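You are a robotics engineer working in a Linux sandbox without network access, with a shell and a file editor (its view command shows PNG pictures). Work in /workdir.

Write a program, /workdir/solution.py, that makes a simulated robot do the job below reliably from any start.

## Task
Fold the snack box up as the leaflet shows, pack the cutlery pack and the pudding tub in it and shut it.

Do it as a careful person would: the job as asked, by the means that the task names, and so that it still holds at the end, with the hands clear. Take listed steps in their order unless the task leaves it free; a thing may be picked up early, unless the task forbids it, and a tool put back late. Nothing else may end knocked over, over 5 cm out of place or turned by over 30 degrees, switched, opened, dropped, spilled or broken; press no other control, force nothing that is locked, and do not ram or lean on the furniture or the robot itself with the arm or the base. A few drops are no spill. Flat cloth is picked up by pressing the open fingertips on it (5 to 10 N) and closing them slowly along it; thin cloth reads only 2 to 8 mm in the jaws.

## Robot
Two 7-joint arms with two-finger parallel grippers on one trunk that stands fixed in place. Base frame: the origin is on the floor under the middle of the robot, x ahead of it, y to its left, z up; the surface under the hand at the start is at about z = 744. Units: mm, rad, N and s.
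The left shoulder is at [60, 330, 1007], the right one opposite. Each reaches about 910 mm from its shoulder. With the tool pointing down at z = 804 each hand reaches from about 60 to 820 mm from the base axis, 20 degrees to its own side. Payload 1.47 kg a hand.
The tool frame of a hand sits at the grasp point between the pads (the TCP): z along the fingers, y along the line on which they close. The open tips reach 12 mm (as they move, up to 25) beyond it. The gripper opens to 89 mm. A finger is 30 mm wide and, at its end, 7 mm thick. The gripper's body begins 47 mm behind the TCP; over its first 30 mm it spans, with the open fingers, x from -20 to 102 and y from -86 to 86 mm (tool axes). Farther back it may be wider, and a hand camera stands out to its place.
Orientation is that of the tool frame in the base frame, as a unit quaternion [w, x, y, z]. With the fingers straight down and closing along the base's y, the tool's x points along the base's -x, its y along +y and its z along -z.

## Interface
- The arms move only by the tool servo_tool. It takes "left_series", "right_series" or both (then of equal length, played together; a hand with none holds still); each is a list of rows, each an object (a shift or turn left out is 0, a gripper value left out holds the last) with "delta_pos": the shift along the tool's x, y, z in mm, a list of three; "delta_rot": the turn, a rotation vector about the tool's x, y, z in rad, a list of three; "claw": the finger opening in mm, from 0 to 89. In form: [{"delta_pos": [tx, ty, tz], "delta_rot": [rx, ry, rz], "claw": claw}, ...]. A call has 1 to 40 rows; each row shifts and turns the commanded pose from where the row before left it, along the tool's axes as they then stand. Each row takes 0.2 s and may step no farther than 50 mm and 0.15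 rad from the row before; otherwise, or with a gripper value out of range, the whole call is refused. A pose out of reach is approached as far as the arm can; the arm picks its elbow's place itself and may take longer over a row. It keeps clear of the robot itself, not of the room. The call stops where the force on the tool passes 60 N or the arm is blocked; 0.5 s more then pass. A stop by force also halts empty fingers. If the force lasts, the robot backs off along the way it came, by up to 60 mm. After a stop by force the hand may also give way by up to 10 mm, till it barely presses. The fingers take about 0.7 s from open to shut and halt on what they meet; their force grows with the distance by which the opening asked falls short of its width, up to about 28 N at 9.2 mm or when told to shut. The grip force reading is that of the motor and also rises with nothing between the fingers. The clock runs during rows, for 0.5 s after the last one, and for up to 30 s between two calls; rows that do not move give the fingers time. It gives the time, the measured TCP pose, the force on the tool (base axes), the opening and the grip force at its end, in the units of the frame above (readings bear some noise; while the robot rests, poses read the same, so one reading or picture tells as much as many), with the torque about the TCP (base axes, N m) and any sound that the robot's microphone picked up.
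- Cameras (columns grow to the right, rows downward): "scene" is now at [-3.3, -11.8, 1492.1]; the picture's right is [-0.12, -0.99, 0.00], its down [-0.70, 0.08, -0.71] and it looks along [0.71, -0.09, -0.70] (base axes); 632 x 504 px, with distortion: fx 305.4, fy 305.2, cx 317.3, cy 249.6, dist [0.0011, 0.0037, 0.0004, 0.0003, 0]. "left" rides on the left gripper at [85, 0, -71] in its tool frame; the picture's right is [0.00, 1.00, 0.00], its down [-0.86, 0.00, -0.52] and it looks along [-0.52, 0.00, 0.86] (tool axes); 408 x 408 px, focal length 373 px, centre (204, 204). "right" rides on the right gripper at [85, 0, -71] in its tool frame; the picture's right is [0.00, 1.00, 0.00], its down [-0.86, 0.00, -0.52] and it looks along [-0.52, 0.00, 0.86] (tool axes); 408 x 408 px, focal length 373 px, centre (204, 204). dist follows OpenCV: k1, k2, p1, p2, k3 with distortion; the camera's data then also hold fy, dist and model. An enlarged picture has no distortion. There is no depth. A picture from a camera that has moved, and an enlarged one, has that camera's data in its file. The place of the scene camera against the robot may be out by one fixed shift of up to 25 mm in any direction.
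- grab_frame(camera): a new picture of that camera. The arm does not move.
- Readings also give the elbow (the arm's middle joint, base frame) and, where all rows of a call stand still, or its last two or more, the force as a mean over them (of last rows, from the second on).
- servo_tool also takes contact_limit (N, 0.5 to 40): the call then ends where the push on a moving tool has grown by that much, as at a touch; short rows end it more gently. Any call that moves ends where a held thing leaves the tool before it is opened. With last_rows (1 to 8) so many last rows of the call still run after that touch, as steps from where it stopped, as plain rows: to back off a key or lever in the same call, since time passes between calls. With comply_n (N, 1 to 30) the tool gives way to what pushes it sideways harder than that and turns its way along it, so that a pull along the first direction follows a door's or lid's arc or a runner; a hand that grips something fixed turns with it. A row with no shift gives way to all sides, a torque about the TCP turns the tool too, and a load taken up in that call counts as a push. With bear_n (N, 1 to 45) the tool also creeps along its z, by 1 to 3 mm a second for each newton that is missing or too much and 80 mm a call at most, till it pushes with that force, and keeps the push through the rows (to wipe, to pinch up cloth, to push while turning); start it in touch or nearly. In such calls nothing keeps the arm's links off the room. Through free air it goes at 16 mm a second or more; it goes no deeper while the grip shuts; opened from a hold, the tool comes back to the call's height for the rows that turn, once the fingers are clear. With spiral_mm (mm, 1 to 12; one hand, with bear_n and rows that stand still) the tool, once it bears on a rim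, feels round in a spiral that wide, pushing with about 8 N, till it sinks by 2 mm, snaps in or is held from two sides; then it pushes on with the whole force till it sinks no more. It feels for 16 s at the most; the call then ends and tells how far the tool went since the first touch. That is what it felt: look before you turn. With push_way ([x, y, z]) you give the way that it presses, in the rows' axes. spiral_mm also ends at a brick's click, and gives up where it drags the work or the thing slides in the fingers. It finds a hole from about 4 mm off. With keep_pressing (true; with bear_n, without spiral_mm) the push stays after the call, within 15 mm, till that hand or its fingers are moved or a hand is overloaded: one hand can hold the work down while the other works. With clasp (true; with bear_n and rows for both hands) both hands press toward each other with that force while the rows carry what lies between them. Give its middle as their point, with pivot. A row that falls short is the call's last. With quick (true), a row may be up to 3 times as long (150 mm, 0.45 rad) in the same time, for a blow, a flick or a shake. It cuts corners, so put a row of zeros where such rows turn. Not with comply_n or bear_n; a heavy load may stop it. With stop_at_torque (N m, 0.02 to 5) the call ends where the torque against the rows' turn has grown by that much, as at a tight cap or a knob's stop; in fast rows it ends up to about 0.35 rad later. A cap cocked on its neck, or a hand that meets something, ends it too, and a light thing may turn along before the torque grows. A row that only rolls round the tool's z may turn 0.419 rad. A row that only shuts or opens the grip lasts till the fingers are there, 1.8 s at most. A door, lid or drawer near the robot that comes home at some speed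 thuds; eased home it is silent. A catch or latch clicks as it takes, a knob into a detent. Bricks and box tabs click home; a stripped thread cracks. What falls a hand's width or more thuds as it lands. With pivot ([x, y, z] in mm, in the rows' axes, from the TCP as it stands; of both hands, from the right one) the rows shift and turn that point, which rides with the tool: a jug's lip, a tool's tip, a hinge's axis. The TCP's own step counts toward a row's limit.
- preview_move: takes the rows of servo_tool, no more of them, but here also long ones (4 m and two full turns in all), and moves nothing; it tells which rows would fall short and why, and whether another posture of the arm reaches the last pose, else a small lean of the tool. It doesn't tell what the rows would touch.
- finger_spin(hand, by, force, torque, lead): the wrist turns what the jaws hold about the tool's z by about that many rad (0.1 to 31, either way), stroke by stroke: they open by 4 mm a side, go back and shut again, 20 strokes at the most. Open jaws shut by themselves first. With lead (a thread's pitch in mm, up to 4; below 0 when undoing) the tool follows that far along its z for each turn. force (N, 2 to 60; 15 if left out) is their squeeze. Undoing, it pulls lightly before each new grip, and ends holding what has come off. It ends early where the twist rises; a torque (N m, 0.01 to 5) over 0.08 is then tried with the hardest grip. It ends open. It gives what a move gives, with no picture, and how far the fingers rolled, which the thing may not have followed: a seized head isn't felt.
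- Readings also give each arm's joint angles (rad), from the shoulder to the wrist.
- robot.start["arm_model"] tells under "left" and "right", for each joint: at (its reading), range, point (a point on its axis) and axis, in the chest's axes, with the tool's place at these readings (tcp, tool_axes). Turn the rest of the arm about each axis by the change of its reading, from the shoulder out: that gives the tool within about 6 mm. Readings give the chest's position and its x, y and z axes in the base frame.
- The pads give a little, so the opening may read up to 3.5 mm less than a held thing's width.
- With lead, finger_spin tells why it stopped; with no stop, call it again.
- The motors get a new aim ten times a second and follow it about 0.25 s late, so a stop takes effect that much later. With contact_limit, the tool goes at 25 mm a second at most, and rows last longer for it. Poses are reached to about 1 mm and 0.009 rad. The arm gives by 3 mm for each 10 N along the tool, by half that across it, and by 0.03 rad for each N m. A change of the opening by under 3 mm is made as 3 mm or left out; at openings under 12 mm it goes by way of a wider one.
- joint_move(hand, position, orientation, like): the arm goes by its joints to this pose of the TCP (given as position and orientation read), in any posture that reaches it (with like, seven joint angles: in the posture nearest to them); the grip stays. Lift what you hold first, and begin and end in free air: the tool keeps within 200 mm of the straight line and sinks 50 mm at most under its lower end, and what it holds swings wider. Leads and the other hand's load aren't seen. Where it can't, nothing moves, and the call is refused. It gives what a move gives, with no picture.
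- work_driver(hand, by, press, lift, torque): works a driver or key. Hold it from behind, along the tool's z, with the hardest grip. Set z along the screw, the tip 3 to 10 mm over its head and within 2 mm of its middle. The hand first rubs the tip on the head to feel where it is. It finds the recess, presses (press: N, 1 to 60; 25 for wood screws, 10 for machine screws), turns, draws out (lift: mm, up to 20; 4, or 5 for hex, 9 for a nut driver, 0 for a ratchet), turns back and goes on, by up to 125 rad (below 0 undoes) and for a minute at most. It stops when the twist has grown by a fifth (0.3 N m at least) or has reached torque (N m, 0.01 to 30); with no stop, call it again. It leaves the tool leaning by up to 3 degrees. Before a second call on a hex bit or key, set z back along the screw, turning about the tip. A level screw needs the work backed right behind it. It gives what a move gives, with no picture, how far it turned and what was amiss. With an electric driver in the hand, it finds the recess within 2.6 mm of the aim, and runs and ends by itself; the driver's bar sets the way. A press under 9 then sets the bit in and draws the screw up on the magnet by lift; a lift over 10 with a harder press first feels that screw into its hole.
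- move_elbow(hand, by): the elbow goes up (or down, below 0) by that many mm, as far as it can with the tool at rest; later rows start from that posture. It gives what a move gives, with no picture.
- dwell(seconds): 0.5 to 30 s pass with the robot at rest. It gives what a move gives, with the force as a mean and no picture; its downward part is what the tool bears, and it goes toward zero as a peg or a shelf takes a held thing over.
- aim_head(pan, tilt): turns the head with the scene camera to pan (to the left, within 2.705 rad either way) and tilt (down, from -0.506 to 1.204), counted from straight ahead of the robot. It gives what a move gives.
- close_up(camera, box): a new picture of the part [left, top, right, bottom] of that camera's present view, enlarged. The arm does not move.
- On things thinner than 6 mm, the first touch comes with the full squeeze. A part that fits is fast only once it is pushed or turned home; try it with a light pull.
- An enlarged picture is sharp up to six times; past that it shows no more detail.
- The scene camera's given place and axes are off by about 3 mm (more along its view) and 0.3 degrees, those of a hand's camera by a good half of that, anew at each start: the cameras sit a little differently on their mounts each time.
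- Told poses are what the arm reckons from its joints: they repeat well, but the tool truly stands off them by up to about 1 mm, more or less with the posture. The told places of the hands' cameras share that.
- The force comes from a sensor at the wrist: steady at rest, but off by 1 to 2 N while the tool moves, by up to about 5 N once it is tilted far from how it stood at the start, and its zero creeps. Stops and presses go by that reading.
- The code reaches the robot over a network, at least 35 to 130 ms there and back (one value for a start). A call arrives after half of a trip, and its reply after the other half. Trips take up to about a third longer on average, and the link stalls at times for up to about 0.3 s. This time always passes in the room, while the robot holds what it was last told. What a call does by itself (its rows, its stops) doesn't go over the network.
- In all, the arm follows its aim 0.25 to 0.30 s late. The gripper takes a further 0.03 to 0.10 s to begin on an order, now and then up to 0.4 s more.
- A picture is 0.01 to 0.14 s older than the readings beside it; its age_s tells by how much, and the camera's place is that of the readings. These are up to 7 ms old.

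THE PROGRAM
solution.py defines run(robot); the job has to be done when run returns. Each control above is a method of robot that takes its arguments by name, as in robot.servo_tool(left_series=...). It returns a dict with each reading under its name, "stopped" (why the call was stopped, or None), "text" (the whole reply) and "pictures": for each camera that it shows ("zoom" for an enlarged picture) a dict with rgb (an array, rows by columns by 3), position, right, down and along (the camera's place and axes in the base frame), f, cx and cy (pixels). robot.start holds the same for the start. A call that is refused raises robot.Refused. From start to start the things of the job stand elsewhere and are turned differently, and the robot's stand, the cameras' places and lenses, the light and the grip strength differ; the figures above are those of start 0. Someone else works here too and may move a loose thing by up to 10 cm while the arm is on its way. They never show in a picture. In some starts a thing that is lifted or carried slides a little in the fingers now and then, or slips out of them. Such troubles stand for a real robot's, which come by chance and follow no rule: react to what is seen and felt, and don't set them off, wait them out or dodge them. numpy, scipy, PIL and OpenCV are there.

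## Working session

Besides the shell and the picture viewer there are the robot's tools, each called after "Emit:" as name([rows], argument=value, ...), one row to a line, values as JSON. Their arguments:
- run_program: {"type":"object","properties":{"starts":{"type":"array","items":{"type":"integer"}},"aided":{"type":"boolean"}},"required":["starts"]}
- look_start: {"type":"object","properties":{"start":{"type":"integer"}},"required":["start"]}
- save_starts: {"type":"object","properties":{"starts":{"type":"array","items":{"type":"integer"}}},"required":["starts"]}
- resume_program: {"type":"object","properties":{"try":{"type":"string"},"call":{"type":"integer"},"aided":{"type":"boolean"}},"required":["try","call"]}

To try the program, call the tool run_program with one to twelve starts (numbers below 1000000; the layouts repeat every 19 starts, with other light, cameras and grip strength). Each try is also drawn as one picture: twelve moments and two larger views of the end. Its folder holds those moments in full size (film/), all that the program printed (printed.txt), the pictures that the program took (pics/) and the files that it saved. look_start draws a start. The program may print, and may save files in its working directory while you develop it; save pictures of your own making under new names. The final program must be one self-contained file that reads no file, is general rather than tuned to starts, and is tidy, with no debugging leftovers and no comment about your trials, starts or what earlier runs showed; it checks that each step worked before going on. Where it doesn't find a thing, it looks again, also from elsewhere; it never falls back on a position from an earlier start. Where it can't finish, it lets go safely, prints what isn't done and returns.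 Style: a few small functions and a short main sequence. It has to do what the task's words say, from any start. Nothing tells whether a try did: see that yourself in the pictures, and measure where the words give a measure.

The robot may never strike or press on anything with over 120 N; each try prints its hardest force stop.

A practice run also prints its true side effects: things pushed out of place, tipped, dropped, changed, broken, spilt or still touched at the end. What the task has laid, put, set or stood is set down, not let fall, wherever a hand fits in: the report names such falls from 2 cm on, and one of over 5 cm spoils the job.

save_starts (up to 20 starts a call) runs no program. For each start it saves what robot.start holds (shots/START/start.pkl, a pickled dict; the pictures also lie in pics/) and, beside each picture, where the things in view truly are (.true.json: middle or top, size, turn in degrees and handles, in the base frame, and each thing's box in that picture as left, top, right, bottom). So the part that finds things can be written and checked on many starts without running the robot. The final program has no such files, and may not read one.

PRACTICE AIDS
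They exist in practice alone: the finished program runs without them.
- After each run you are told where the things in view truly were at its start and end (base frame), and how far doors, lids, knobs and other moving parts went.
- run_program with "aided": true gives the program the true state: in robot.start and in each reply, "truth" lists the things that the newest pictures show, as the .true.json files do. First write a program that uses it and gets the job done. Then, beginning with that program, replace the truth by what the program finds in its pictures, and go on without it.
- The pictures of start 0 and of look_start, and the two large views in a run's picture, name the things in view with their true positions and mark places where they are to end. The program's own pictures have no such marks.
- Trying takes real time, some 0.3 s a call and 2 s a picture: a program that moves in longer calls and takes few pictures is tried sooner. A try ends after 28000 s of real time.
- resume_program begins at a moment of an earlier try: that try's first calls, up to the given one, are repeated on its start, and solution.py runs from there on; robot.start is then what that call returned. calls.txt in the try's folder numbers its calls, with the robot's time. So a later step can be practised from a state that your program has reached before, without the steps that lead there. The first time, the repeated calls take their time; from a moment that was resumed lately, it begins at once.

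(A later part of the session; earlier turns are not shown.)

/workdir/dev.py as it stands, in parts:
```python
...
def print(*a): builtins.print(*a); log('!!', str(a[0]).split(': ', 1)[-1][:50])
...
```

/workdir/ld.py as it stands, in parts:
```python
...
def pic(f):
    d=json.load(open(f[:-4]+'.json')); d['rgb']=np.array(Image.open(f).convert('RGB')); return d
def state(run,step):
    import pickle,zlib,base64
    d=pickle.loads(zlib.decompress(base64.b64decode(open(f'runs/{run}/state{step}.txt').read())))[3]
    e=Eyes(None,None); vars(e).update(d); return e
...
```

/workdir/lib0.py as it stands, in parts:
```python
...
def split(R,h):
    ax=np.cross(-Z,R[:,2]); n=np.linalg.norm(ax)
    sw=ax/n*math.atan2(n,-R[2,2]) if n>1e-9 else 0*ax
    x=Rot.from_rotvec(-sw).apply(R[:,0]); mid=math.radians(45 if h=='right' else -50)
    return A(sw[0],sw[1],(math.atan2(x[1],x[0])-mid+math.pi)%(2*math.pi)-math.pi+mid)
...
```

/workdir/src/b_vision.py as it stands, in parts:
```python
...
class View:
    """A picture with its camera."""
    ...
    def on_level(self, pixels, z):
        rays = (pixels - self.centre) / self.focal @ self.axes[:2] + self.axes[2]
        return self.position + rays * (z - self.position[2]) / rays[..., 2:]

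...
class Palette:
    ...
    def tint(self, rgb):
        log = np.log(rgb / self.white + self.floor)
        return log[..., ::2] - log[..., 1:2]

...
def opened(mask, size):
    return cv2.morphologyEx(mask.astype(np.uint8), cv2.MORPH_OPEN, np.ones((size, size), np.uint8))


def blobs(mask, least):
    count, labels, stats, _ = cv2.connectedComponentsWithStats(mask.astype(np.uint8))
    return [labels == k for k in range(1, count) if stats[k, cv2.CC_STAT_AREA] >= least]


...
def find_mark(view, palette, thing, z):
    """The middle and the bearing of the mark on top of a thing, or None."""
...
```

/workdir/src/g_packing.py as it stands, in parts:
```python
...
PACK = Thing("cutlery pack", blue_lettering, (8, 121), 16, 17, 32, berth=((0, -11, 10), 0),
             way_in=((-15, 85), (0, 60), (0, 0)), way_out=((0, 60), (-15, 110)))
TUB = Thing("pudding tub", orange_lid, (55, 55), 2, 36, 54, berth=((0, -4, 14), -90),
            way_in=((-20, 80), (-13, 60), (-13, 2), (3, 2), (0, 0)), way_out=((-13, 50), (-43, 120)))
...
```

```bash
cd /workdir && cat src/f_tray.py src/h_lid.py
```

```text
# ---------------------------------------------------------------- folding the tray

def front_grip(lean):
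    return turned(tip_at((42, -CREASE, 20), out=30), (0, -CREASE, 0), X, lean)


def take_front_wall(arms, side, lean):
    grip = front_grip(lean)
    arms.approach(side, shifted(grip, u=30, v=-10, z=130, claw=40), shifted(grip, z=60, claw=40))
    arms.move(side, shifted(grip, claw=40), step=15)
    require(0.8 < arms.grip(side, 0) < 5, "the front wall is not in the jaws")


def free_front_wall(arms, side):
    arms.grip(side, 26)
    arms.park(side, shifted(front_grip(3), z=55, claw=26), shifted(front_grip(3), u=30, v=-15, z=130, claw=26))


def hold_board(arms, eyes):
    """Holds the board down with the left hand, on the bare part between the pack and the tub."""
    (middle, direction), (tub, _) = (search_table(arms, eyes, thing) for thing in (PACK, TUB))
    across = rot(Z, direction) @ Y
    x, y, _ = middle + 55 * np.sign((tub - middle) @ across) * across
    pose, = fingertip_track(LEFT, [complex(x, y)], eyes.box["z"] + BOARD)
    arms.take_posture(LEFT, shifted(pose, z=140))
    arms.press(LEFT, arms.to_box(LEFT, pose), 4)


def tow(arms, eyes):
    """Slides the blank by its standing front wall to where both hands can work on it."""
    places = route(eyes, best_place(arms, eyes, in_reach))
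    pinned, grips = clearance(eyes).min() < 5, []
    if pinned:
        hold_board(arms, eyes)
    arms.park(RIGHT)
    take_front_wall(arms, RIGHT, 6)
    for place in places[::-3][::-1]:
        eyes.box.update(zip(PLACE, place))
        arms.frame = box_frame(eyes.box)
        grips.append(arms.to_base(RIGHT, front_grip(6)))
    arms.move(RIGHT, *(arms.to_box(RIGHT, grip) for grip in grips), step=15, turn=4)
    free_front_wall(arms, RIGHT)
    if pinned:
        arms.lift_off(LEFT)
    clear_view(arms)
    require(np.abs(place_of(eyes.look()) - places[-1]).max() < 15, "the blank did not follow the hand")
    get_ready(arms, eyes)


def at_front_wall(angle, radius, lean, past=0):
    """The side of the closed fingers against the front wall, with the tips reaching past that point."""
    point = 70, -CREASE - radius * cos(angle), radius * sin(angle)
    return drawn_back(tip_at(point, 18, lean, camera=90, spot=(15, 0)), -past)


BASE_HOLD = tip_at((15, 40, CARD), out=35, front=-10, spot=(-15, 0))


def fold_front_wall(arms, eyes):
    """Lifts the front wall where it juts out over the table's edge, and bends it well past upright."""
    arms.press(RIGHT, BASE_HOLD, 14)
    start = at_front_wall(0, 70, 8, 22)
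    path = [at_front_wall(*point) for point in (
        (0, 56.5, 8, 22), (10, 56.5, 9, 21), (22, 56, 10, 20), (35, 55, 12, 17), (55, 51, 15, 8),
        (80, 45, 18), (100, 45, 20), (120, 45, 22), (135, 45, 24), (149, 45, 25))]
    arms.approach(LEFT, shifted(start, u=40, z=110), shifted(start, z=40))
    arms.move(LEFT, start, *path, step=6)
    arms.wait(10)
    arms.move(LEFT, *path[:4:-1], at_front_wall(65, 45, 16), step=8)
    arms.park(LEFT, at_front_wall(70, 110, 12))
    arms.lift_off(RIGHT)
    require(eyes.look("front")["front"] > 40, "the front wall does not stand")
    eyes.settle(84, "front")


BACK_HOLD = tip_at((135, 92, CARD), out=48, front=-10, spot=(-15, 0))


def start_back_wall(arms, eyes):
    """Breaks the back crease by swinging the base up while the back wall is held down."""
    if eyes.look("base")["base"] < 15:
        take_front_wall(arms, RIGHT, 6)
        arms.press(LEFT, BACK_HOLD, 9)
        swing = [turned(front_grip(6 + 0.4 * angle), (0, CREASE, 0), X, -angle) for angle in range(0, 81, 10)]
        arms.move(RIGHT, *swing, step=20)
        arms.wait(3)
        arms.move(RIGHT, *swing[:2:-1], step=20)
        arms.grip(RIGHT, 30)
        arms.park(RIGHT, drawn_back(swing[3], 80, claw=30))
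        arms.lift_off(LEFT)
    require(eyes.look("base")["base"] > 15, "the back crease has sprung flat")


def behind_lid(angle, outward=0):
    """The closed fingers on the outside of the lid when the back wall stands at that angle."""
    angles, *columns = vec((50, 106, 55, 0, 120), (65, 100, 55, -10, 115), (80, 90, 52, -22, 108),
                           (95, 88, 50, -25, 102), (110, 88, 48, -20, 98), (122, 88, 46, -12, 96),
                           (140, 86, 45, 0, 96), (160, 84, 42, 8, 96)).T
    u, out, front, radius = (np.interp(angle, angles, column) for column in columns)
    return tip_at((u + outward, CREASE + radius * cos(angle), radius * sin(angle)), out, front)


def fold_back_wall(arms, eyes):
    arms.press(LEFT, turned(tip_at((204, 0, CARD), out=38, claw=60, spot=(-15, 0)), (204, 0, 0), Z, -35), 14)
    eyes.settle(0, "base")
    arms.approach(RIGHT, shifted(behind_lid(9, 75), v=-20, z=90), behind_lid(9, 65))
    arms.move(RIGHT, *map(behind_lid, (9, 20, 35, 50, 65, 80, 95, 110, 122, 135, 150)), step=20)
    arms.wait(20)
    arms.move(RIGHT, *map(behind_lid, (135, 122, 110, 95)), step=20)
    arms.move(RIGHT, behind_lid(75), step=5, turn=2)
    arms.park(RIGHT, behind_lid(65), behind_lid(65, 110))
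    arms.lift_off(LEFT)
    require(eyes.look("back")["back"] > 65, "the back wall does not stand")


def on_ear(end, angle):
    """A point on the front (end -1) or back (end +1) ear when that is turned in by the angle."""
    hinge = vec(EAR_CREASE, end * (CREASE + 33 * cos(82)), 33 * sin(82))
    return hinge + 42 * (cos(angle) * X + sin(angle) * vec(0, -end * sin(82), cos(82)))


def turn_ears_in(arms, side):
    back = [tip_at(on_ear(1, angle), out, front, camera, spot=(15, 0)) for angle, out, front, camera in (
        (-35, 60, 0, 205), (5, 60, 3, 205), (30, 56, 10, 205), (70, 45, 22, 200),
        (110, 40, 25, 190), (135, 38, 26, 183), (160, 38, 27, 180))]
    front = [tip_at(on_ear(-1, angle), 38, spot=(15, 0)) for angle in (-50, 10, 40, 70, 100, 125, 149)]
    for path, ways_in in ((back, [(90, -20, 50), (35, 0, 10)]), (front, [(20, 0, 55), (0, 0, 10)])):
        arms.approach(side, *(shifted(path[0], *way) for way in ways_in))
        arms.move(side, *path, step=15)
        arms.wait(10)
        arms.move(side, *path[5:2:-1], shifted(path[3], u=30, z=55), step=15)


def at_side_wall(angle, out, radius=107):
    return tip_at((SIDE_CREASE + radius * cos(angle), -18, radius * sin(angle)), out, 20, 90)


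def raise_side(arms, eyes, side):
    """Turns the ears in and breaks the side crease, while the other hand tips this side off the table."""
    take_front_wall(arms, -side, 8)
    level, edge, tilt = arms.frame, vec(152 if eyes.box["outer", -side] < 20 else 101, 0, 0), 15
    arms.move(-side, turned(front_grip(8), edge, Y, tilt), step=10, turn=3)
    Q = rot(Y, -side * tilt)
    arms.frame = level[0] + level[1] @ (Q @ edge - edge) * side, level[1] @ Q
    turn_ears_in(arms, side)
    under = at_side_wall(-14, 58, 114)
    arms.move(side, shifted(under, u=50, z=90), shifted(under, u=45, z=20), shifted(under, u=40), under, step=25)
    path = [at_side_wall(*point) for point in ((5, 54), (20, 50), (35, 48), (50, 48), (65, 48), (83, 48))]
    arms.move(side, *path, step=15)
    arms.wait(10)
    arms.move(side, path[4], at_side_wall(40, 50), shifted(at_side_wall(35, 50), u=55, z=40), step=20)
    arms.frame = level
    arms.park(side)
    arms.move(-side, front_grip(8), front_grip(3), step=10, turn=3)
    free_front_wall(arms, -side)
    eyes.settle(90, ("front ear", side))
    box = eyes.look(("outer", side), ("back ear", side))
    require(box["outer", side] > 30 and box["back ear", side] > 60, "the ears or the side wall sprang back")
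    eyes.settle(90, ("back ear", side))


def straighten_back_wall(arms, eyes):
    """Nudges the back wall upright again, so that its ears lie below the side wall's top."""
    sagged = min(eyes.box["back"] - 22, 50)
    arms.approach(RIGHT, shifted(behind_lid(sagged, 110), z=50), behind_lid(sagged, 80))
    arms.move(RIGHT, *map(behind_lid, (sagged, 50, 65, 80, 86)), step=12)
    arms.wait(5)
    arms.move(RIGHT, behind_lid(75), step=4, turn=2)
    arms.park(RIGHT, behind_lid(62), behind_lid(62, 110))
    require(eyes.glance()["back"] > 77, "the back wall leans back")


def roll_over(arms, side):
    """Stands the side wall up and rolls its upper half over the ears with the inner finger."""
    def inner_finger(u, z, claw):
        return tip_at((u, -18, z), 0, 20, 90, claw, (0, -claw / 2))

    start = at_side_wall(33, 25)
    arms.approach(side, shifted(start, u=50, z=90), shifted(start, u=35))
    arms.move(side, start, at_side_wall(50, 18), at_side_wall(65, 5), at_side_wall(72, 0), step=20)
    arms.move(side, *(inner_finger(u, z, 45) for u, z in ((133, 100), (110, 104), (85, 103), (68, 90), (60, 72))), step=12)
    zero = arms.force(side)
    for point in ((60, 62, 45), (60, 50, 45), (63, 35, 41), (68, 22, 36), (79, 20, 24), (90, 20, 13)):
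        arms.move(side, inner_finger(*point), step=3)
        require((arms.force(side) - zero)[2] < 12, "the inner wall is caught")


PINCH = tip_at((98.4, -18, 22.5), 0, 20, 90)
ON_WALL = turned(tip_at((96, -5, WALL + CARD), front=20, camera=0, spot=(-15, 0)), (96, -5, 0), Z, 25)
ON_WALL = turned(shifted(ON_WALL, u=-9), (96, 0, WALL), Y, -4)


def lock_tabs(arms, side, force):
    """Pinches the double wall flat and presses its tabs into their slots; tells whether they clicked."""
    clicks = arms.clicks
    arms.move(side, PINCH, step=1)
    for _ in range(6):
        if arms.grip(side, 0) < 7.5:
            break
        arms.grip(side, 18)
    arms.grip(side, 30)
    arms.move(side, drawn_back(PINCH, 90, claw=30), step=15)
    arms.move(side, shifted(ON_WALL, u=70, v=-50, z=90))
    arms.press(side, ON_WALL, force, done=lambda: arms.clicks > clicks)
    arms.lift_off(side)
    return arms.clicks > clicks


def roll_side(arms, eyes, side):
    take_front_wall(arms, -side, 3)
    if side == RIGHT:
        straighten_back_wall(arms, eyes)
    roll_over(arms, side)
    if not lock_tabs(arms, side, 28):
        arms.approach(side, shifted(PINCH, u=70, v=-40, z=110, claw=44), drawn_back(PINCH, 70, claw=44))
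        arms.move(side, shifted(PINCH, z=-2, claw=44), step=8)
        require(lock_tabs(arms, side, 45), "the tabs did not click")
    free_front_wall(arms, -side)
    eyes.box["back"] = 88
    eyes.settle(90, "front", ("outer", side), ("top", side), ("inner", side))
    eyes.look()


# ---------------------------------------------------------------- the lid

LID_V = 61


def fold_flap(arms, eyes):
    """Breaks the flap's crease only so far that its spring will still hold the lid shut."""
    eyes.settle(90, "back")
    take_front_wall(arms, LEFT, 3)
    grip = tip_at((66, LID_V + 1, 208), out=76, camera=0)
    roll = [turned(grip, (0, LID_V + 1, WALL + LID), X, angle) for angle in range(0, 111, 10)]
    arms.approach(RIGHT, drawn_back(grip, 110, claw=60), drawn_back(grip, 50, claw=60))
    arms.move(RIGHT, shifted(grip, claw=60), step=20)
    require(0.8 < arms.grip(RIGHT, 0) < 5, "the flap is not in the jaws")
    arms.move(RIGHT, *roll)
    arms.wait(4)
    arms.move(RIGHT, *roll[:5:-1])
    arms.grip(RIGHT, 20)
    arms.park(RIGHT, drawn_back(roll[6], 120, claw=20))
    free_front_wall(arms, LEFT)
    require(eyes.look("flap")["flap"] > 35, "the flap is not folded")


def fold_wing(arms, eyes, side):
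    """Sweeps the wing round with one finger while the other stays behind the lid."""
    def front_finger(u, ahead):
        claw = max(0, ahead + 3)
        return tip_at((u, LID_V - ahead + claw / 2, 128), out=60, claw=claw, spot=(15, 0))

    take_front_wall(arms, -side, 3)
    path = [front_finger(*point) for point in (
        (137, -22), (137, 4), (130, 22), (112, 33), (94, 38), (78, 37), (67, 30), (60, 20), (59, 11))]
    arms.approach(side, shifted(path[0], u=70, z=40), shifted(path[0], u=30, z=10))
    arms.move(side, *path, step=7)
    arms.wait(10)
    arms.move(side, *path[7:3:-1], step=6)
    arms.park(side, shifted(path[4], u=80, z=35))
    free_front_wall(arms, -side)
    require(eyes.look(("wing", side))["wing", side] > 75, "the wing is not folded in")


def on_lid(lid, radius):
    return vec(-20, CREASE, WALL + 0.5) + rot(X, lid) @ vec(0, CARD / 2, radius)


def astride(lid, flap, along, lean, slack=0):
    """The open jaws with the front fingertip on the flap and the rear one on the lid."""
    tip, across, normal = on_lid(lid, LID + 0.7) + along * rot(X, lid + flap) @ Z, rot(X, lean) @ Y, rot(X, lid) @ Y
    claw = (on_lid(lid, 0) - tip) @ normal / (across @ normal) + slack
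    return tip_at(tip + claw / 2 * across, 22, lean, 0, claw, (15, 0))


def open_lid(arms):
    """Swings a half-shut lid upright again, with the fingers under its flap."""
    hook = [tip_at(on_lid(angle, 128) + 80 * X, out=70) for angle in range(76, -13, -8)]
    arms.approach(RIGHT, shifted(hook[0], u=130, z=40), shifted(hook[0], u=70))
    arms.move(RIGHT, *hook, step=12)
    arms.wait(5)
    arms.move(RIGHT, *hook[:4:-1], step=8)
    arms.park(RIGHT, shifted(hook[5], u=110))


def rear_finger(lid, lean=0):
    return tip_at(on_lid(lid, 80) - 32 * rot(X, lean) @ Y, 22, lean, 0, 64, (15, 0))


def tuck_flap_in(arms):
    """Brings the lid down with the flap squeezed toward it, so that the flap passes behind the front wall."""
    path = [astride(*point) for point in ((0, 52, 36, 0, 24), (0, 62, 41, 0, 20), (4, 85, 43, 0, 14), (20, 98, 41, 3, 10),
                                          (35, 108, 40, 8, 3), (45, 112, 40, 12), (56, 115, 38, 18), (63, 115, 36, 20),
                                          (69, 113, 33, 20))]
    arms.approach(RIGHT, shifted(path[0], u=170, z=70), shifted(path[0], z=60), shifted(path[0], z=35))
    zero = arms.force(RIGHT)
    arms.move(RIGHT, *path[:3], step=6)
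    for pose in *path[3:], rear_finger(72, 12), rear_finger(80, 5):
        arms.move(RIGHT, pose, step=5)
        require((arms.force(RIGHT) - zero)[2] < 11, "the lid is caught")


def lid_angle(arms, eyes):
    """How far the lid is down, as the right hand's camera sees it from the side."""
    arms.approach(RIGHT, tip_at((170, 0, 190), 25, camera=0, claw=89))
    eyes.settle(90, "lid", "flap", ("wing", RIGHT), ("wing", LEFT))
    return eyes.fit(eyes.box, *eyes.hand_evidence(RIGHT), ["lid"], lid=8)["lid"]


def shut_lid(arms, eyes):
    lid = eyes.look("lid", "flap")["lid"]
    arms.press(LEFT, tip_at((97, -15, WALL + CARD), 7, 25, camera=0, spot=(-15, 0)), 12)
    if lid < 62:
        if lid > 22:
            open_lid(arms)
        tuck_flap_in(arms)
    else:
        arms.approach(RIGHT, shifted(rear_finger(80), z=90))
    arms.move(RIGHT, rear_finger(87), rear_finger(95), step=2.5)
    arms.wait(15)
    arms.move(RIGHT, rear_finger(84), step=1.5)
    arms.move(RIGHT, shifted(rear_finger(84), u=40, z=110))
    arms.lift_off(LEFT)
    lid = lid_angle(arms, eyes)
    arms.park(RIGHT)
    require(lid > 84, "the lid is not shut")
```

```bash
cd /workdir && cat build.sh dev.py att.py l.sh lg.sh sub.py ld.py mont.py; ls runs | tail -8; ls runs/076_start2 runs/076_start2/pics | tail -40
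```

```text
# usage: build.sh UNTIL [RUN STEP]   (extra.py appended if present)
cat src/[a-y]_*.py dev.py > solution.py
echo "UNTIL = ${1:-99}" >> solution.py
if [ -n "$2" ]; then echo "RESUME = '$(cat runs/$2/state$3.txt)'" >> solution.py; grep "\[$3\]" runs/$2/log.txt; fi
[ -f extra.py ] && cat extra.py >> solution.py
python3 -m pyflakes solution.py 2>/dev/null | grep undefined; python3 -c "import solution"


# ================= DEV
import pickle, base64, traceback, sys, builtins
_L = open('log.txt', 'w')
def log(*a): _L.write(' '.join(map(str, a)) + '\n'); _L.flush()
def print(*a): builtins.print(*a); log('!!', str(a[0]).split(': ', 1)[-1][:50])
TN = {'front wall': 'front', 'back wall': 'back', 'lid': 'lid', 'tuck flap': 'flap'}
for _s in SIDES:
    for _a, _b in (('outer wall', 'outer'), ('wall top', 'top'), ('inner wall', 'inner'), ('front ear', 'front ear'), ('back ear', 'back ear'), ('lid wing', 'wing')):
        TN[NAME[_s] + ' ' + _a] = (_b, _s)
def short(k): return k if isinstance(k, str) else NAME[k[1]][0].upper() + ''.join(w[0] for w in k[0].split())
class Spy:
    def __init__(s, r, n=0): s.r = r; s.start = r.start; s.Refused = r.Refused; s.n = n; s.T = {}; s.t = 0
    def __getattr__(s, name):
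        def f(**k):
            s.n += 1; s.z = s.__dict__.get('z', 0) + (name == 'close_up'); o = getattr(s.r, name)(**k); s.t = o.get('t', s.t)
            if 'truth' in o: s.T = {t['name'].replace('snack box ', ''): t for t in o['truth']}
            if o.get('stopped') and 'contact_limit' not in k: log('  stop#%d' % s.n, where(), o['stopped'][:90], *([np.round(o['left_joint angles'], 1), np.round(o['left_elbow'])] if 'left hand): the arm' in o['stopped'] else []))
            if o.get('heard'): log('  heard#%d' % s.n, where(), o['heard'].replace('click, click', 'CC'), [round(o[h + '_wrist_force'][2]) for h in NAME.values()])
            return o
        return f
def where():
    f = sys._getframe(2)
    while f.f_code.co_name in vars(Arms): f = f.f_back
    return f'{f.f_code.co_name}+{f.f_lineno - f.f_code.co_firstlineno}'
def true_place(T):
    K = {'front wall': (0, -58.5), 'back wall': (0, 58.5), 'left outer wall': (-100.85, 0), 'right outer wall': (100.85, 0)}
    b = T['snack box']; a = [(0, 0)]; w = [b['centre'][:2]]
    for n, k in K.items():
        if n in T:
            u = (vec(*T[n]['pivot']) - b['centre']) @ rot(Z, b['yaw'])
            a.append((abs(k[0]) * np.sign(u[0]), k[1])); w.append(T[n]['pivot'][:2])
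    if len(a) < 2: return vec(*b['centre'][:2], b['yaw'])
    a = np.array(a) @ [1, 1j]; w = np.array(w) @ [1, 1j]
    e = np.sum((w - w.mean()) * np.conj(a - a.mean())); e /= abs(e); o = w.mean() - e * a.mean()
    return vec(o.real, o.imag, math.degrees(np.angle(e)))
def report(e):
    T = e.robot.T
    if T and e.box['inner', LEFT] > 80 and 'tuck flap' not in T: e.close_up(outlines(e.box)['flap']); T = e.robot.T = {**T, **e.robot.T}
    o = '  box %.0f %.0f %.1f' % tuple(place_of(e.box))
    if 'snack box' in T: o += ' err %.1f %.1f %.1f z%.1f' % (*wrap(place_of(e.box) - true_place(T)), e.box['z'] + .75 - T['snack box']['centre'][2])
    for n, k in TN.items():
        t = T.get(n, {}).get('now')
        if k in e.loose or (t is not None and abs(t - e.box[k]) > 4): o += ' %s=%.0f' % (short(k), e.box[k]) + ('/%.0f' % t if t is not None else '')
    if o[:18] != SAID.get('o', '')[:18] or '=' in o and o[-12:] != SAID['o'][-12:]: log(o)
    SAID['o'] = o
_look = Eyes.look
LOOKS = []
def look(s, *a, **k):
    b = dict(s.box); r = _look(s, *a, **k); report(s)
    LOOKS.append((s.robot.z, b, a, list(s.loose), dict(s.bias), s.robot.T)); pickle.dump(LOOKS, open('looks.pkl', 'wb')); return r
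Eyes.look = look
_route = route
def route(eyes, b): r = _route(eyes, b); log('  route to', b, len(r), choose_notches(eyes, r)[:, 1], (clearance(eyes) < 8).sum()); return r
_pib = place_in_box
def place_in_box(a, e, t):
    r = _pib(a, e, t); T = e.robot.T.get(t.name)
    if r or T: log('  in box', r and np.round(r), T and np.round((T['centre'] - a.frame[0]) @ a.frame[1]), T and round(wrap(T['yaw'] - e.box['yaw'], 180)))
    return r
_la = lid_angle
def lid_angle(a, e): r = _la(a, e); log('  lid seen', r, e.robot.T.get('lid', {}).get('now')); return r
SAID = {}
def peek(tag='', pic=False):
    a, e = CUR
    if pic: e.close_up(box_frame(e.box)[0] + 170 * vec(X, Y, -X * .7, -Y, Z))
    o = '   ' + str(tag)
    for s in SIDES: o += ' %s F%s' % (NAME[s][0], ','.join('%.1f' % x for x in a.force(s)))
    for n, k in TN.items():
        t = e.robot.T.get(n, {}).get('now')
        if t is not None and abs(t - SAID.get(k, 0)) > 1.9: SAID[k] = t; o += ' %s=%.0f' % (short(k), t)
    log(o)
_call = Arms.call; VERBOSE = (); PICS = HPICS = ()
def call(s, tool, **k):
    r = _call(s, tool, **k); w = where()
    if tool == 'joint_move' and 'J' in VERBOSE: log('  J', k['hand'], np.round(k['like'], 1), np.round(s.readings[k['hand'] + '_joint angles'], 1), s.readings[k['hand'] + '_elbow'])
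    if w.split('+')[0] in VERBOSE or w in VERBOSE:
        o = '#%d +%s' % (s.robot.n, w.split('+')[1])
        for h in SIDES:
            if NAME[h] + '_series' in k:
                p = s.pose(h); o += ' %s@%s' % (NAME[h][0], ','.join('%.1f' % x for x in p.p + p.R[:, 2] * (math.sqrt(55 ** 2 - (p.claw / 2 - 9) ** 2) - 29.8)))
                o += ' w%.1f/%.0fN' % (p.claw, s.reading(h, 'grasp_force'))
                if w in HPICS: CUR[1].picture(NAME[h])
        if 'E' in VERBOSE: o += ' E%s J%s' % (np.round(s.reading(LEFT, 'elbow')), np.round(s.reading(LEFT, 'joint angles'), 1))
        peek(o, w in PICS)
    return r
Arms.call = call
RESUME = None; UNTIL = 99
def run(robot):
    global CUR
    first = 0; spy = Spy(robot); arms = Arms(spy, AHEAD); eyes = Eyes(spy, arms); CUR = arms, eyes
    def plain(o): return {k: (type(v).__name__, vars(v)) if isinstance(v, (View, Palette)) else v for k, v in vars(o).items() if k not in ('robot', 'arms')}
    if RESUME:
        import zlib
        first, spy.n, arms.frame, d = pickle.loads(zlib.decompress(base64.b64decode(RESUME)))
        for k, v in d.items():
            if k in ('scene', 'palette'): o = object.__new__(globals()[v[0]]); vars(o).update(v[1]); v = o
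            setattr(eyes, k, v)
        if 'size' in eyes.bias:
            q = eyes.biased(eyes.box, 1); eyes.bias.update(zip('xyz', eyes.scene.position + (box_frame(q)[0] - eyes.scene.position) / q['size'] - box_frame(eyes.box)[0])); del eyes.bias['size']
    for i, step in list(enumerate(STEPS))[first:UNTIL + 1]:
        log('#%d t=%.0f [%d] %s' % (spy.n, spy.t, i, step[0]))
        if i:
            import zlib
            d = plain(eyes); d['scene'] = ('View', {**d['scene'][1], 'rgb': np.zeros(eyes.scene.rgb.shape, np.uint8)})
            d['depth'] = d['depth'].round(); d['room'] = d['room'].round()
            open('state%d.txt' % i, 'wb').write(base64.b64encode(zlib.compress(pickle.dumps((i, spy.n, arms.frame, d)))))
        try: ok = attempt(arms, eyes, *step)
        except Exception: log(traceback.format_exc()[-500:]); return
        if i in (4,): report(eyes); log('  bias', {k: round(float(v), 1) for k, v in eyes.bias.items()})
        if not ok: log('GAVE UP'); return
    log('END #%d t=%.0f' % (spy.n, spy.t))
def attempt(arms, eyes, name, step, *details):
    try: globals()[step.__name__](arms, eyes, *details); return True
    except Setback as s: print(s)
sh lg.sh $1 | grep -v -e bias -e 'find the' -e 'held thing' -e 'click, click' | sed -E 's/ [LR][fb]e=(0\/-[0-9]|90\/9[0-9])//g; s/; the comm.*//; s/^(#[0-9]+) t=[0-9]+ (\[[0-9]+\]).*/\1\2/; s/ z-?[0-9.]+ / /' | awk '/^#[0-9]+\[/{printf "%s",$0; next}{print}'
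N=${1:-$(ls runs | tail -1 | cut -d_ -f1)}; for d in runs/${N}_*; do echo "== $d"; cut -c1-${W:-170} $d/log.txt; done
def sub(f,a,b):
    import glob; f=glob.glob(f'src/{f}_*.py')[0] if len(f)==1 else f
    s=open(f).read(); assert s.count(a)==1,(s.count(a),a); open(f,'w').write(s.replace(a,b))
def redef(f,name,text):
    import glob,re; f=glob.glob(f'src/{f}_*.py')[0] if len(f)==1 else f
    s=open(f).read(); m=re.search(r'^( *)def %s\(.*\n((\1 .*|)\n)*'%name,s,re.M); old=m.group().rstrip('\n')
    open(f,'w').write(s.replace(old,text.strip('\n')))
import glob,json
from PIL import Image
exec(''.join(open(f).read() for f in sorted(glob.glob('src/[a-y]_*.py'))))
def pic(f):
    d=json.load(open(f[:-4]+'.json')); d['rgb']=np.array(Image.open(f).convert('RGB')); return d
def state(run,step):
    import pickle,zlib,base64
    d=pickle.loads(zlib.decompress(base64.b64decode(open(f'runs/{run}/state{step}.txt').read())))[3]
    e=Eyes(None,None); vars(e).update(d); return e
def planim(e,marks):
    im=np.zeros((*e.room.shape,3),np.uint8); im[e.depth>0]=(40,90,40); im[e.room<0]=200
    for p,col in zip(marks,((0,150,255),(255,255,0),(255,0,255))):
        z=(spots(RIM,p[None]+place_of(e.bias))[0]+1000j)/5; im[z.real.astype(int),z.imag.astype(int)]=col
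    return im[20:200,40:300][::-1,::-1].copy()
import sys,glob
from PIL import Image, ImageDraw
def mont(files,out,cols=3,w=None):
    ims=[Image.open(f).convert('RGB') for f in files]
    if w: ims=[i.resize((w,int(i.height*w/i.width))) for i in ims]
    W=max(i.width for i in ims);H=max(i.height for i in ims)
    M=Image.new('RGB',(W*min(cols,len(ims)),H*((len(ims)+cols-1)//cols)))
    for k,i in enumerate(ims):
        ImageDraw.Draw(i).text((2,2),files[k].split('/')[-1],fill=(255,255,0))
        M.paste(i,(W*(k%cols),H*(k//cols)))
    M.save(out)
if __name__=='__main__':
    mont(sys.argv[3:],'m.png',int(sys.argv[1]),int(sys.argv[2]) or None)
074_start15
075_start15
076_start1
076_start11
076_start2
076_start6
076_start7
076_start9
282_left.json
282_left.png
296_zoom.json
296_zoom.png
297_zoom.json
297_zoom.png
298_zoom.json
298_zoom.png
304_zoom.json
304_zoom.png
305_zoom.json
305_zoom.png
306_zoom.json
306_zoom.png
307_zoom.json
307_zoom.png
310_zoom.json
310_zoom.png
315_left.json
315_left.png
324_zoom.json
324_zoom.png
325_zoom.json
325_zoom.png
326_zoom.json
326_zoom.png
329_zoom.json
329_zoom.png
333_left.json
333_left.png
343_zoom.json
343_zoom.png
344_zoom.json
344_zoom.png
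345_zoom.json
345_zoom.png
348_zoom.json
348_zoom.png
352_left.json
352_left.png
```

```bash
cd /workdir && ls runs/076_start7/pics | grep png | tail -22 | tr '\n' ' '; sh l.sh 076 | sed -n '/start7/,/start9/p' | tail -12; python3 mont.py 3 400 runs/076_start2/pics/310_zoom.png runs/076_start2/pics/315_left.png runs/076_start2/pics/333_left.png
```

```text
371_zoom.png 372_zoom.png 373_zoom.png 374_zoom.png 375_zoom.png 376_zoom.png 377_zoom.png 378_zoom.png 379_zoom.png 380_zoom.png 383_zoom.png 384_zoom.png 385_zoom.png 386_zoom.png 387_zoom.png 388_zoom.png 389_zoom.png 390_zoom.png 391_zoom.png 392_zoom.png 393_zoom.png 394_zoom.png #222[10]  heard#242 lock_tabs+11 CC [0, 2]
  box 468 -338 -95.3 err -1.5 0.5 0.4 back=91
#250[11]  in box None [-326.  260.   16.] 54
  box 466 -337 -95.0 err -0.7 0.7 0.4 back=90
  in box None [  0. -11.  10.] 0
!! the cutlery pack is not seen in the box.
  in box None [  0. -11.  10.] 0
!! the cutlery pack is not in view.
  in box None [  0. -11.  10.] 0
!! the cutlery pack is not in view.
GAVE UP
== runs/076_start9
```

View /workdir/m.png

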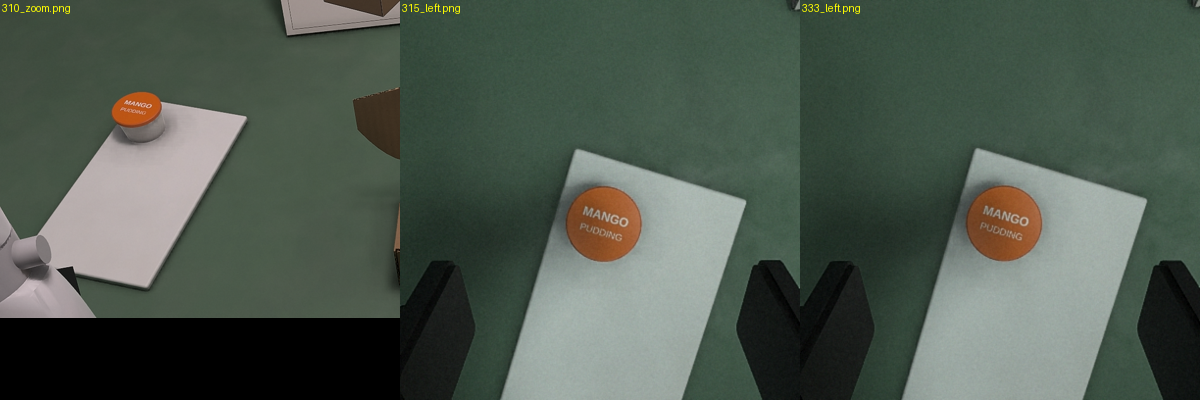

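```bash
cd /workdir && cat > t11.py <<'E'
from ld import *
def pal(run,step):
    e=state(run,step); p=object.__new__(Palette); vars(p).update(e.palette[1]); e.palette=p; return e
e=pal('076_start2',13); print(e.palette.tints, e.palette.floor, e.palette.white)
for f,pts in (('310_zoom',[(.34,.26),(.35,.5),(.7,.5)]),('315_left',[(.5,.49),(.55,.8),(.3,.3)])):
    v=View(pic(f'runs/076_start2/pics/{f}.png')); t=e.palette.tint(v.rgb); W=v.rgb.shape[1]
    print(f,[np.round(t[int(b*W),int(a*W)],2) for a,b in pts], np.percentile(t[...,0],99.5))
E
python3 t11.py; grep -n close_up runs/076_start7/calls.txt | sed -n '1,200p' | awk -F: '$1>250 && $1<300' | cut -c1-120
```

```text
[[ 0.          0.        ]
 [-0.21691062 -0.15849194]
 [ 0.18817771 -0.22207992]] 4.891147 [1.05923887 1.         0.98270116]
310_zoom [array([ 0.37, -0.25]), array([-0.  ,  0.01]), array([-0.22, -0.17])] 0.6902060247212763
315_left [array([ 0.51, -0.72]), array([-0.13, -0.02]), array([-0.32, -0.16])] 0.49411287528222325
251:251 567.9 s close_up
254:254 571.2 s close_up
271:271 607.7 s close_up
272:272 607.9 s close_up
273:273 608.0 s close_up
282:282 618.2 s close_up
283:283 618.5 s close_up
284:284 618.5 s close_up
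287:287 621.8 s close_up
288:288 621.9 s close_up
289:289 622.0 s close_up
290:290 622.2 s close_up
291:291 622.3 s close_up
292:292 622.4 s close_up
293:293 622.5 s close_up
294:294 622.6 s close_up
295:295 622.7 s close_up
296:296 622.9 s close_up
297:297 623.0 s close_up
298:298 623.1 s close_up
```

```bash
cd /workdir && python3 mont.py 3 400 runs/076_start7/pics/254_zoom.png runs/076_start7/pics/271_zoom.png runs/076_start7/pics/273_zoom.png
```

```text
Traceback (most recent call last):
  File "/workdir/mont.py", line 13, in <module>
    mont(sys.argv[3:],'m.png',int(sys.argv[1]),int(sys.argv[2]) or None)
    ~~~~^^^^^^^^^^^^^^^^^^^^^^^^^^^^^^^^^^^^^^^^^^^^^^^^^^^^^^^^^^^^^^^^
  File "/workdir/mont.py", line 4, in mont
    ims=[Image.open(f).convert('RGB') for f in files]
         ~~~~~~~~~~^^^
FileNotFoundError: [Errno 2] No such file or directory: 'runs/076_start7/pics/254_zoom.png'
```

View /workdir/m.png

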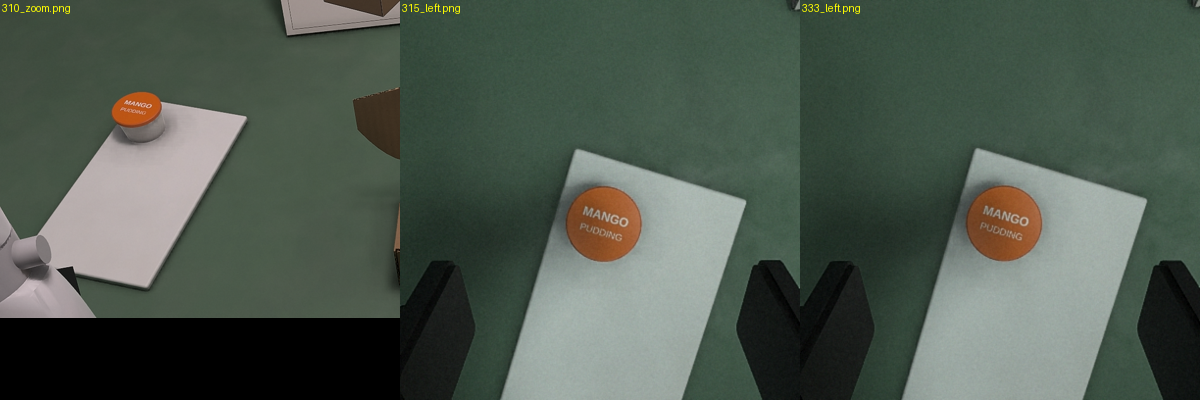

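```bash
cd /workdir && ls runs/076_start7/pics | grep png | tr '\n' ' ' | cut -c1-1500
```

```text
000_left.png 000_right.png 000_scene.png 005_scene.png 006_scene.png 012_scene.png 013_scene.png 015_right.png 018_right.png 020_zoom.png 024_zoom.png 025_scene.png 049_zoom.png 051_right.png 054_right.png 056_zoom.png 079_zoom.png 083_zoom.png 084_scene.png 087_zoom.png 090_zoom.png 116_zoom.png 119_right.png 121_right.png 123_zoom.png 127_zoom.png 149_zoom.png 171_zoom.png 198_zoom.png 224_zoom.png 235_zoom.png 261_zoom.png 289_zoom.png 290_zoom.png 291_zoom.png 294_zoom.png 298_left.png 313_zoom.png 314_zoom.png 315_zoom.png 324_zoom.png 325_zoom.png 326_zoom.png 329_zoom.png 330_zoom.png 331_zoom.png 332_zoom.png 333_zoom.png 334_zoom.png 335_zoom.png 336_zoom.png 337_zoom.png 338_zoom.png 339_zoom.png 340_zoom.png 343_zoom.png 344_zoom.png 345_zoom.png 346_zoom.png 347_zoom.png 348_zoom.png 349_zoom.png 350_zoom.png 351_zoom.png 352_zoom.png 353_zoom.png 354_zoom.png 364_zoom.png 365_zoom.png 366_zoom.png 369_zoom.png 370_zoom.png 371_zoom.png 372_zoom.png 373_zoom.png 374_zoom.png 375_zoom.png 376_zoom.png 377_zoom.png 378_zoom.png 379_zoom.png 380_zoom.png 383_zoom.png 384_zoom.png 385_zoom.png 386_zoom.png 387_zoom.png 388_zoom.png 389_zoom.png 390_zoom.png 391_zoom.png 392_zoom.png 393_zoom.png 394_zoom.png 
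```

```bash
cd /workdir && python3 mont.py 3 400 runs/076_start7/pics/294_zoom.png runs/076_start7/pics/298_left.png runs/076_start7/pics/315_zoom.png
```

```text
(no output)
```

View /workdir/m.png

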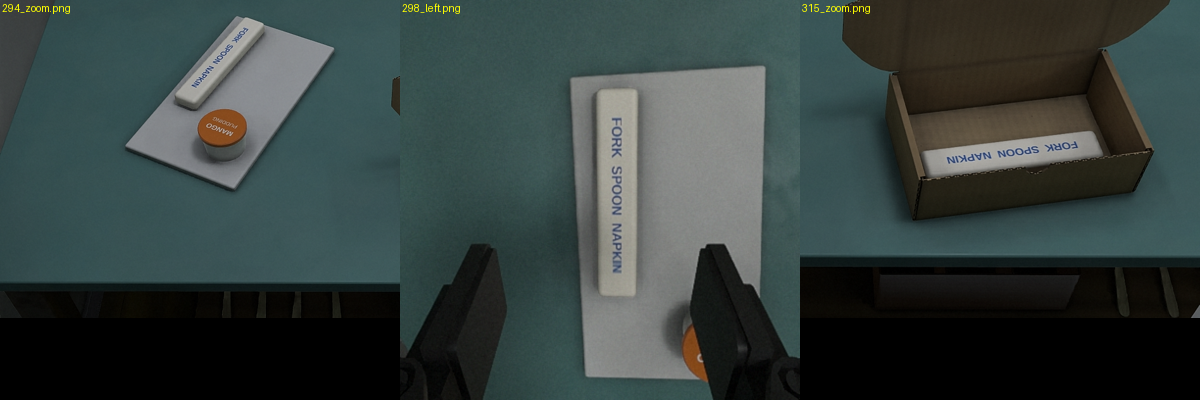

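```bash
cd /workdir && cat >> ld.py <<'E'
def pal(run,step):
    e=state(run,step); p=object.__new__(Palette); vars(p).update(e.palette[1]); e.palette=p; return e
E
cat > t11.py <<'E'
from ld import *
ims=[]
for run,step,f,thing,h in (('076_start7',11,'315_zoom',PACK,18.5),('076_start2',13,'315_left',TUB,44)):
    e=pal(run,step); view=View(pic(f'runs/{run}/pics/{f}.png')); z=e.box['z']+h+(e.bias['z'] if 'zoom' in f else 0)
    def square(size):
        return np.ones((1 + 2 * int(size / 2 * view.focal / (view.position[2] - z)),) * 2, np.uint8)
    mask=thing.mark(view,e.palette,square(9))
    for blob in blobs(cv2.dilate(mask, square(thing.mark_gaps)), 100):
        points = view.on_level(np.argwhere(blob * mask)[:, ::-1], z)[:, :2]
        print(cv2.minAreaRect(points.astype(np.float32)))
    im=view.rgb.clip(0,255).astype(np.uint8); im[mask>0]=(255,0,255); ims.append(cv2.resize(im,(500,500)))
Image.fromarray(np.hstack(ims)).save('m.png')
E
python3 t11.py
```

```text
((484.7071533203125, -310.7080993652344), (80.76734161376953, 169.49436950683594), 4.566030025482178)
((331.9122619628906, -379.2030334472656), (2.061593532562256, 7.786370277404785), 64.63982391357422)
((322.4837646484375, -415.6836853027344), (3.0734729766845703, 7.768631935119629), 63.09563064575195)
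((355.254150390625, -173.12977600097656), (4.073005199432373, 16.89553451538086), 73.22511291503906)
((755.5999755859375, 202.6650390625), (41.794898986816406, 52.1742057800293), 85.25770568847656)
```

View /workdir/m.png

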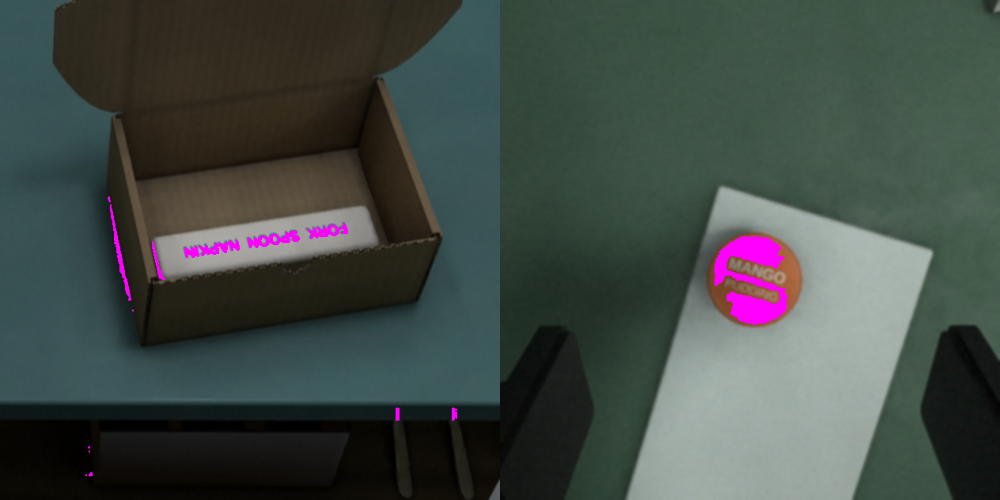

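```bash
cd /workdir && head -c 1200 t10.py; echo; echo ----; head -c 1200 t9.py; echo ----; head -c 900 t7.py; echo; ls runs/076_start1 runs/076_start1/pics | head -40 | tr '\n' ' '; for s in 2 4 5 7 11 13 14; do echo; echo state$s: $(ls runs/*/state$s.txt | cut -d/ -f2 | awk -F_ '$1>=60' | tr '\n' ' '); done
```

```text
from ld import *
import time
M=[]
for s in (7,13,6,11,9,18,12,15):
    e=state(f'069_start{s}',2); t=time.time()
    places = vec(*itertools.product(range(280, 641, 6), range(-460, 21, 15), range(-120, -69, 5))); c=at_edge(e,places); g=places[c.argmin()]
    c2=in_reach(e,places); g2=places[c2.argmin()]; r=route(e,place_of(e.box),g)
    print(s,place_of(e.box).round(),g,c.min().round(),at_edge(e,r[:1]).round(),choose_notches(e,r)[:,1],len(r),g2,c2.min().round(),{k:round(v) for k,v in e.bias.items()},round(time.time()-t,1))

----
from ld import *
from col import load
import pickle
L=pickle.load(open('lay.pkl','rb')); G=pickle.load(open('routes.pkl','rb'))
M=[]
for s in range(19):
    T=load(s)[0]; T2=load(s+19)[0]
    b=T['snack box']; box=flat_blank(*b['centre'],b['yaw'])
    r,room,depth=G[s]
    im=np.zeros((*room.shape,3),np.uint8); im[depth>0]=(40,90,40); im=cv2.resize(im,None,fx=2,fy=2)
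    def px(p): return np.round((np.array(p)[:,:2]-GRID[0,0])[:,::-1]/2.5).astype(np.int32)
    for o in outlines(box).values(): cv2.fillPoly(im,[px(o)],(60,130,180))
    c,yaw=L[s][1:3]; R=rot(Z,yaw); bd=vec(*c)+vec((75,130,0),(75,-130,0),(-75,-130,0),(-75,130,0))@R.T
    cv2.polylines(im,[px(bd)],1,(255,255,255))
    for n,col in(('cutlery pack',(255,100,0)),('pudding tub',(0,100,255))):
        t=T.get(n) or T2.get(n); R=rot(Z,t['yaw']); q=vec(*t['centre'])+vec((1,1,0),(1,-1,0),(-1,-1,0),(-1,1,0))*t['size']/2@R.T; cv2.polylines(im,[px(q)],1,col)
    for o in outlines(flat_blank(*r[-1][:2],0,r[-1][2])).values(): cv2.polylines(im,[px(o)],1,(255,255,0))
    for k in SIDES: cv2.circle(im,tuple(map(int,px([SHOULDER[k]+100*X])[0])),5,(0,0,255))
    print(s,[(n[:5],(T.get(n) or T2.get(n) or {}).get('tilt')) for n in ('white----
from ld import *
import sys,pickle,zlib,base64
src=open('dev.py').read(); exec(src[src.index('TN = '):src.index('class Spy')]+src[src.index('def true_place'):src.index('def report')])
def eyes(d):
    class R:
        def close_up(s,**k): return {'pictures':{'zoom':pic(s.f)}}
    class A: pass
    e=Eyes(R(),A()); st=pickle.loads(zlib.decompress(base64.b64decode(open(f'runs/{d}/state2.txt').read())))[3]
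    for k,v in st.items():
        if k in('scene','palette'): o=object.__new__(globals()[v[0]]); vars(o).update(v[1]); v=o
        setattr(e,k,v)
    return e,pickle.load(open(f'runs/{d}/looks.pkl','rb'))
def truth(b,T):
    b={**b,**dict(zip(PLACE,true_place(T)))}
    for n,k in TN.items():
        if n in T: b[k]=T[n]['now']
    return b
def zoomfile(d,n): return sorted(glob.glob(f'runs/{d}/pics/*zoom.png'))[n-1]
if __name__=='__main__':
    d=sys.argv[1]; e,L=eyes(d); M=[]
    for i i
runs/076_start1: calls.txt film film.png log.txt looks.pkl pics printed.txt solution.py state1.txt state10.txt state11.txt state12.txt state13.txt state14.txt state15.txt state16.txt state17.txt state2.txt state3.txt state4.txt state5.txt state6.txt state7.txt state8.txt state9.txt  runs/076_start1/pics: 000_left.json 000_left.png 000_right.json 000_right.png 000_scene.json 000_scene.png 005_scene.json 005_scene.png 006_scene.json 006_scene.png 012_scene.json 012_scene.png 
state2: 061_start54 062_start0 062_start13 062_start16 062_start6 065_start13 066_start13 067_start11 067_start13 067_start7 068_start7 069_start11 069_start12 069_start13 069_start15 069_start18 069_start6 069_start7 069_start9 071_start11 071_start15 071_start3 071_start6 071_start7 071_start9 076_start1 076_start11 076_start2 076_start6 076_start7 076_start9

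state4: 062_start0 062_start16 062_start6 069_start12 069_start13 069_start15 069_start18 069_start7 071_start15 071_start3 071_start7 076_start1 076_start11 076_start2 076_start6 076_start7 076_start9

state5: 062_start0 062_start16 062_start6 071_start15 071_start3 071_start7 076_start1 076_start11 076_start2 076_start6 076_start7 076_start9

state7: 062_start0 062_start16 062_start6 071_start15 071_start3 076_start1 076_start11 076_start2 076_start6 076_start7 076_start9

state11: 062_start0 062_start16 063_start16 071_start3 076_start1 076_start11 076_start2 076_start6 076_start7 076_start9

state13: 071_start3 076_start1 076_start2 076_start6 076_start9

state14: 071_start3 076_start1 076_start9
```

```bash
cd /workdir && cat > t11.py <<'E'
from ld import *
import os,sys,pickle
from multiprocessing import Pool
def nb(view,palette,kernel):
    paper = cv2.morphologyEx(view.rgb, cv2.MORPH_CLOSE, kernel)
    red, blue = np.moveaxis(palette.tint(view.rgb) - palette.tint(paper), -1, 0)
    white = (np.abs(palette.tint(paper)).max(-1) < 0.3) & (paper.min(-1) > 14 * palette.floor)
    return white * np.minimum(blue / 0.09, (blue - red) / 0.16)
def no(view,palette,kernel):
    return (palette.tint(view.rgb)[..., 0] - palette.tints[2, 0]) / 0.22
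def fm(view, palette, thing, z):
    def square(size):
        return np.ones((1 + 2 * int(size / 2 * view.focal / (view.position[2] - z)),) * 2, np.uint8)
    s=(nb if thing is PACK else no)(view,palette,square(9)); out=[]
    for level in (0.45,0.67,1,1.5,2.2):
        mask=opened(s>level,2); best=(99,None)
        for blob in blobs(cv2.dilate(mask, square(thing.mark_gaps)), 100):
            points = view.on_level(np.argwhere(blob * mask)[:, ::-1], z)[:, :2]
            middle, size, angle = cv2.minAreaRect(points.astype(np.float32))
            misfit = np.abs(np.sort(size) - thing.mark_size).max()
            if misfit < best[0]: best = misfit, middle
        out.append(best)
    return out
def job(run):
    st=max(int(f.split('state')[1][:-4]) for f in glob.glob(f'runs/{run}/state*.txt'))
    e=pal(run,st); o=[]
    if not hasattr(e.palette,'floor') or 'z' not in e.bias: return o
    for f in sorted(glob.glob(f'runs/{run}/pics/*.png')):
        if 'scene' in f or '000_' in f: continue
        v=View(pic(f)); z=e.box['z']+(e.bias['z'] if 'zoom' in f else 0)+5
        for t in (PACK,TUB):
            old=find_mark(v,e.palette,t,z+t.height); new=fm(v,e.palette,t,z+t.height)
            if old or min(m for m,_ in new)<9: o.append((run,f.split('/')[-1][:-4],t.name[:3],bool(old),new))
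    return o
if __name__=='__main__':
    runs=[r for r in sorted(os.listdir('runs')) if r>='060' and glob.glob(f'runs/{r}/state*.txt')]
    R=sum(Pool(8).map(job,runs),[]); pickle.dump(R,open('marks.pkl','wb'))
    for r,f,t,old,new in R:
        b=min(new,key=lambda x:x[0])
        if not old or b[0]>4 or 'zoom' not in f: print(r,f,t,old,[round(m) for m,_ in new],np.round(b[1]))
    print(len(R),sum(x[3] for x in R))
E
time python3 t11.py
```

```text
068_start7 022_zoom pud True [5, 5, 5, 6, 99] [656. -41.]
068_start7 023_zoom cut False [8, 7, 65, 69, 99] [ 751. -146.]
069_start12 018_right pud False [2, 3, 4, 99, 99] [738.  62.]
069_start12 104_zoom pud False [8, 17, 17, 18, 35] [ 267. -321.]
069_start12 143_right pud False [4, 1, 3, 99, 99] [739.  62.]
069_start12 146_zoom pud False [8, 9, 10, 10, 99] [378. -20.]
069_start15 022_zoom pud False [8, 25, 51, 99, 99] [ 435. -271.]
069_start18 017_right cut False [1, 14, 92, 99, 99] [700.  48.]
069_start18 114_right cut False [8, 22, 99, 99, 99] [695.  57.]
069_start7 017_right pud True [4, 2, 1, 5, 99] [646. -30.]
069_start7 020_zoom cut False [10, 9, 59, 75, 99] [ 752. -146.]
069_start7 020_zoom pud True [5, 5, 5, 6, 99] [656. -41.]
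069_start7 021_zoom cut False [10, 8, 64, 70, 99] [ 753. -146.]
069_start7 044_zoom cut True [14, 7, 6, 24, 99] [ 733. -184.]
069_start7 278_right pud True [3, 4, 1, 4, 99] [620. -45.]
069_start7 311_zoom cut True [8, 9, 7, 24, 80] [ 712. -179.]
069_start7 315_right pud True [3, 4, 1, 3, 99] [627. -46.]
071_start3 054_right cut False [1, 14, 70, 99, 99] [585. 112.]
071_start3 325_left cut True [1, 1, 0, 1, 2] [581. 109.]
071_start3 357_left pud True [0, 0, 1, 2, 16] [719. 110.]
071_start3 371_zoom cut False [0, 1, 63, 71, 84] [ 555. -212.]AttributeError: 'NoneType' object has no attribute 'rint'

The above exception was the direct cause of the following exception:

Traceback (most recent call last):
  File "/workdir/t11.py", line 40, in <module>
    if not old or b[0]>4 or 'zoom' not in f: print(r,f,t,old,[round(m) for m,_ in new],np.round(b[1]))
                                                                                       ~~~~~~~~^^^^^^
TypeError: loop of ufunc does not support argument 0 of type NoneType which has no callable rint method

real	0m58.358s
user	1m40.713s
sys	0m7.817s
```

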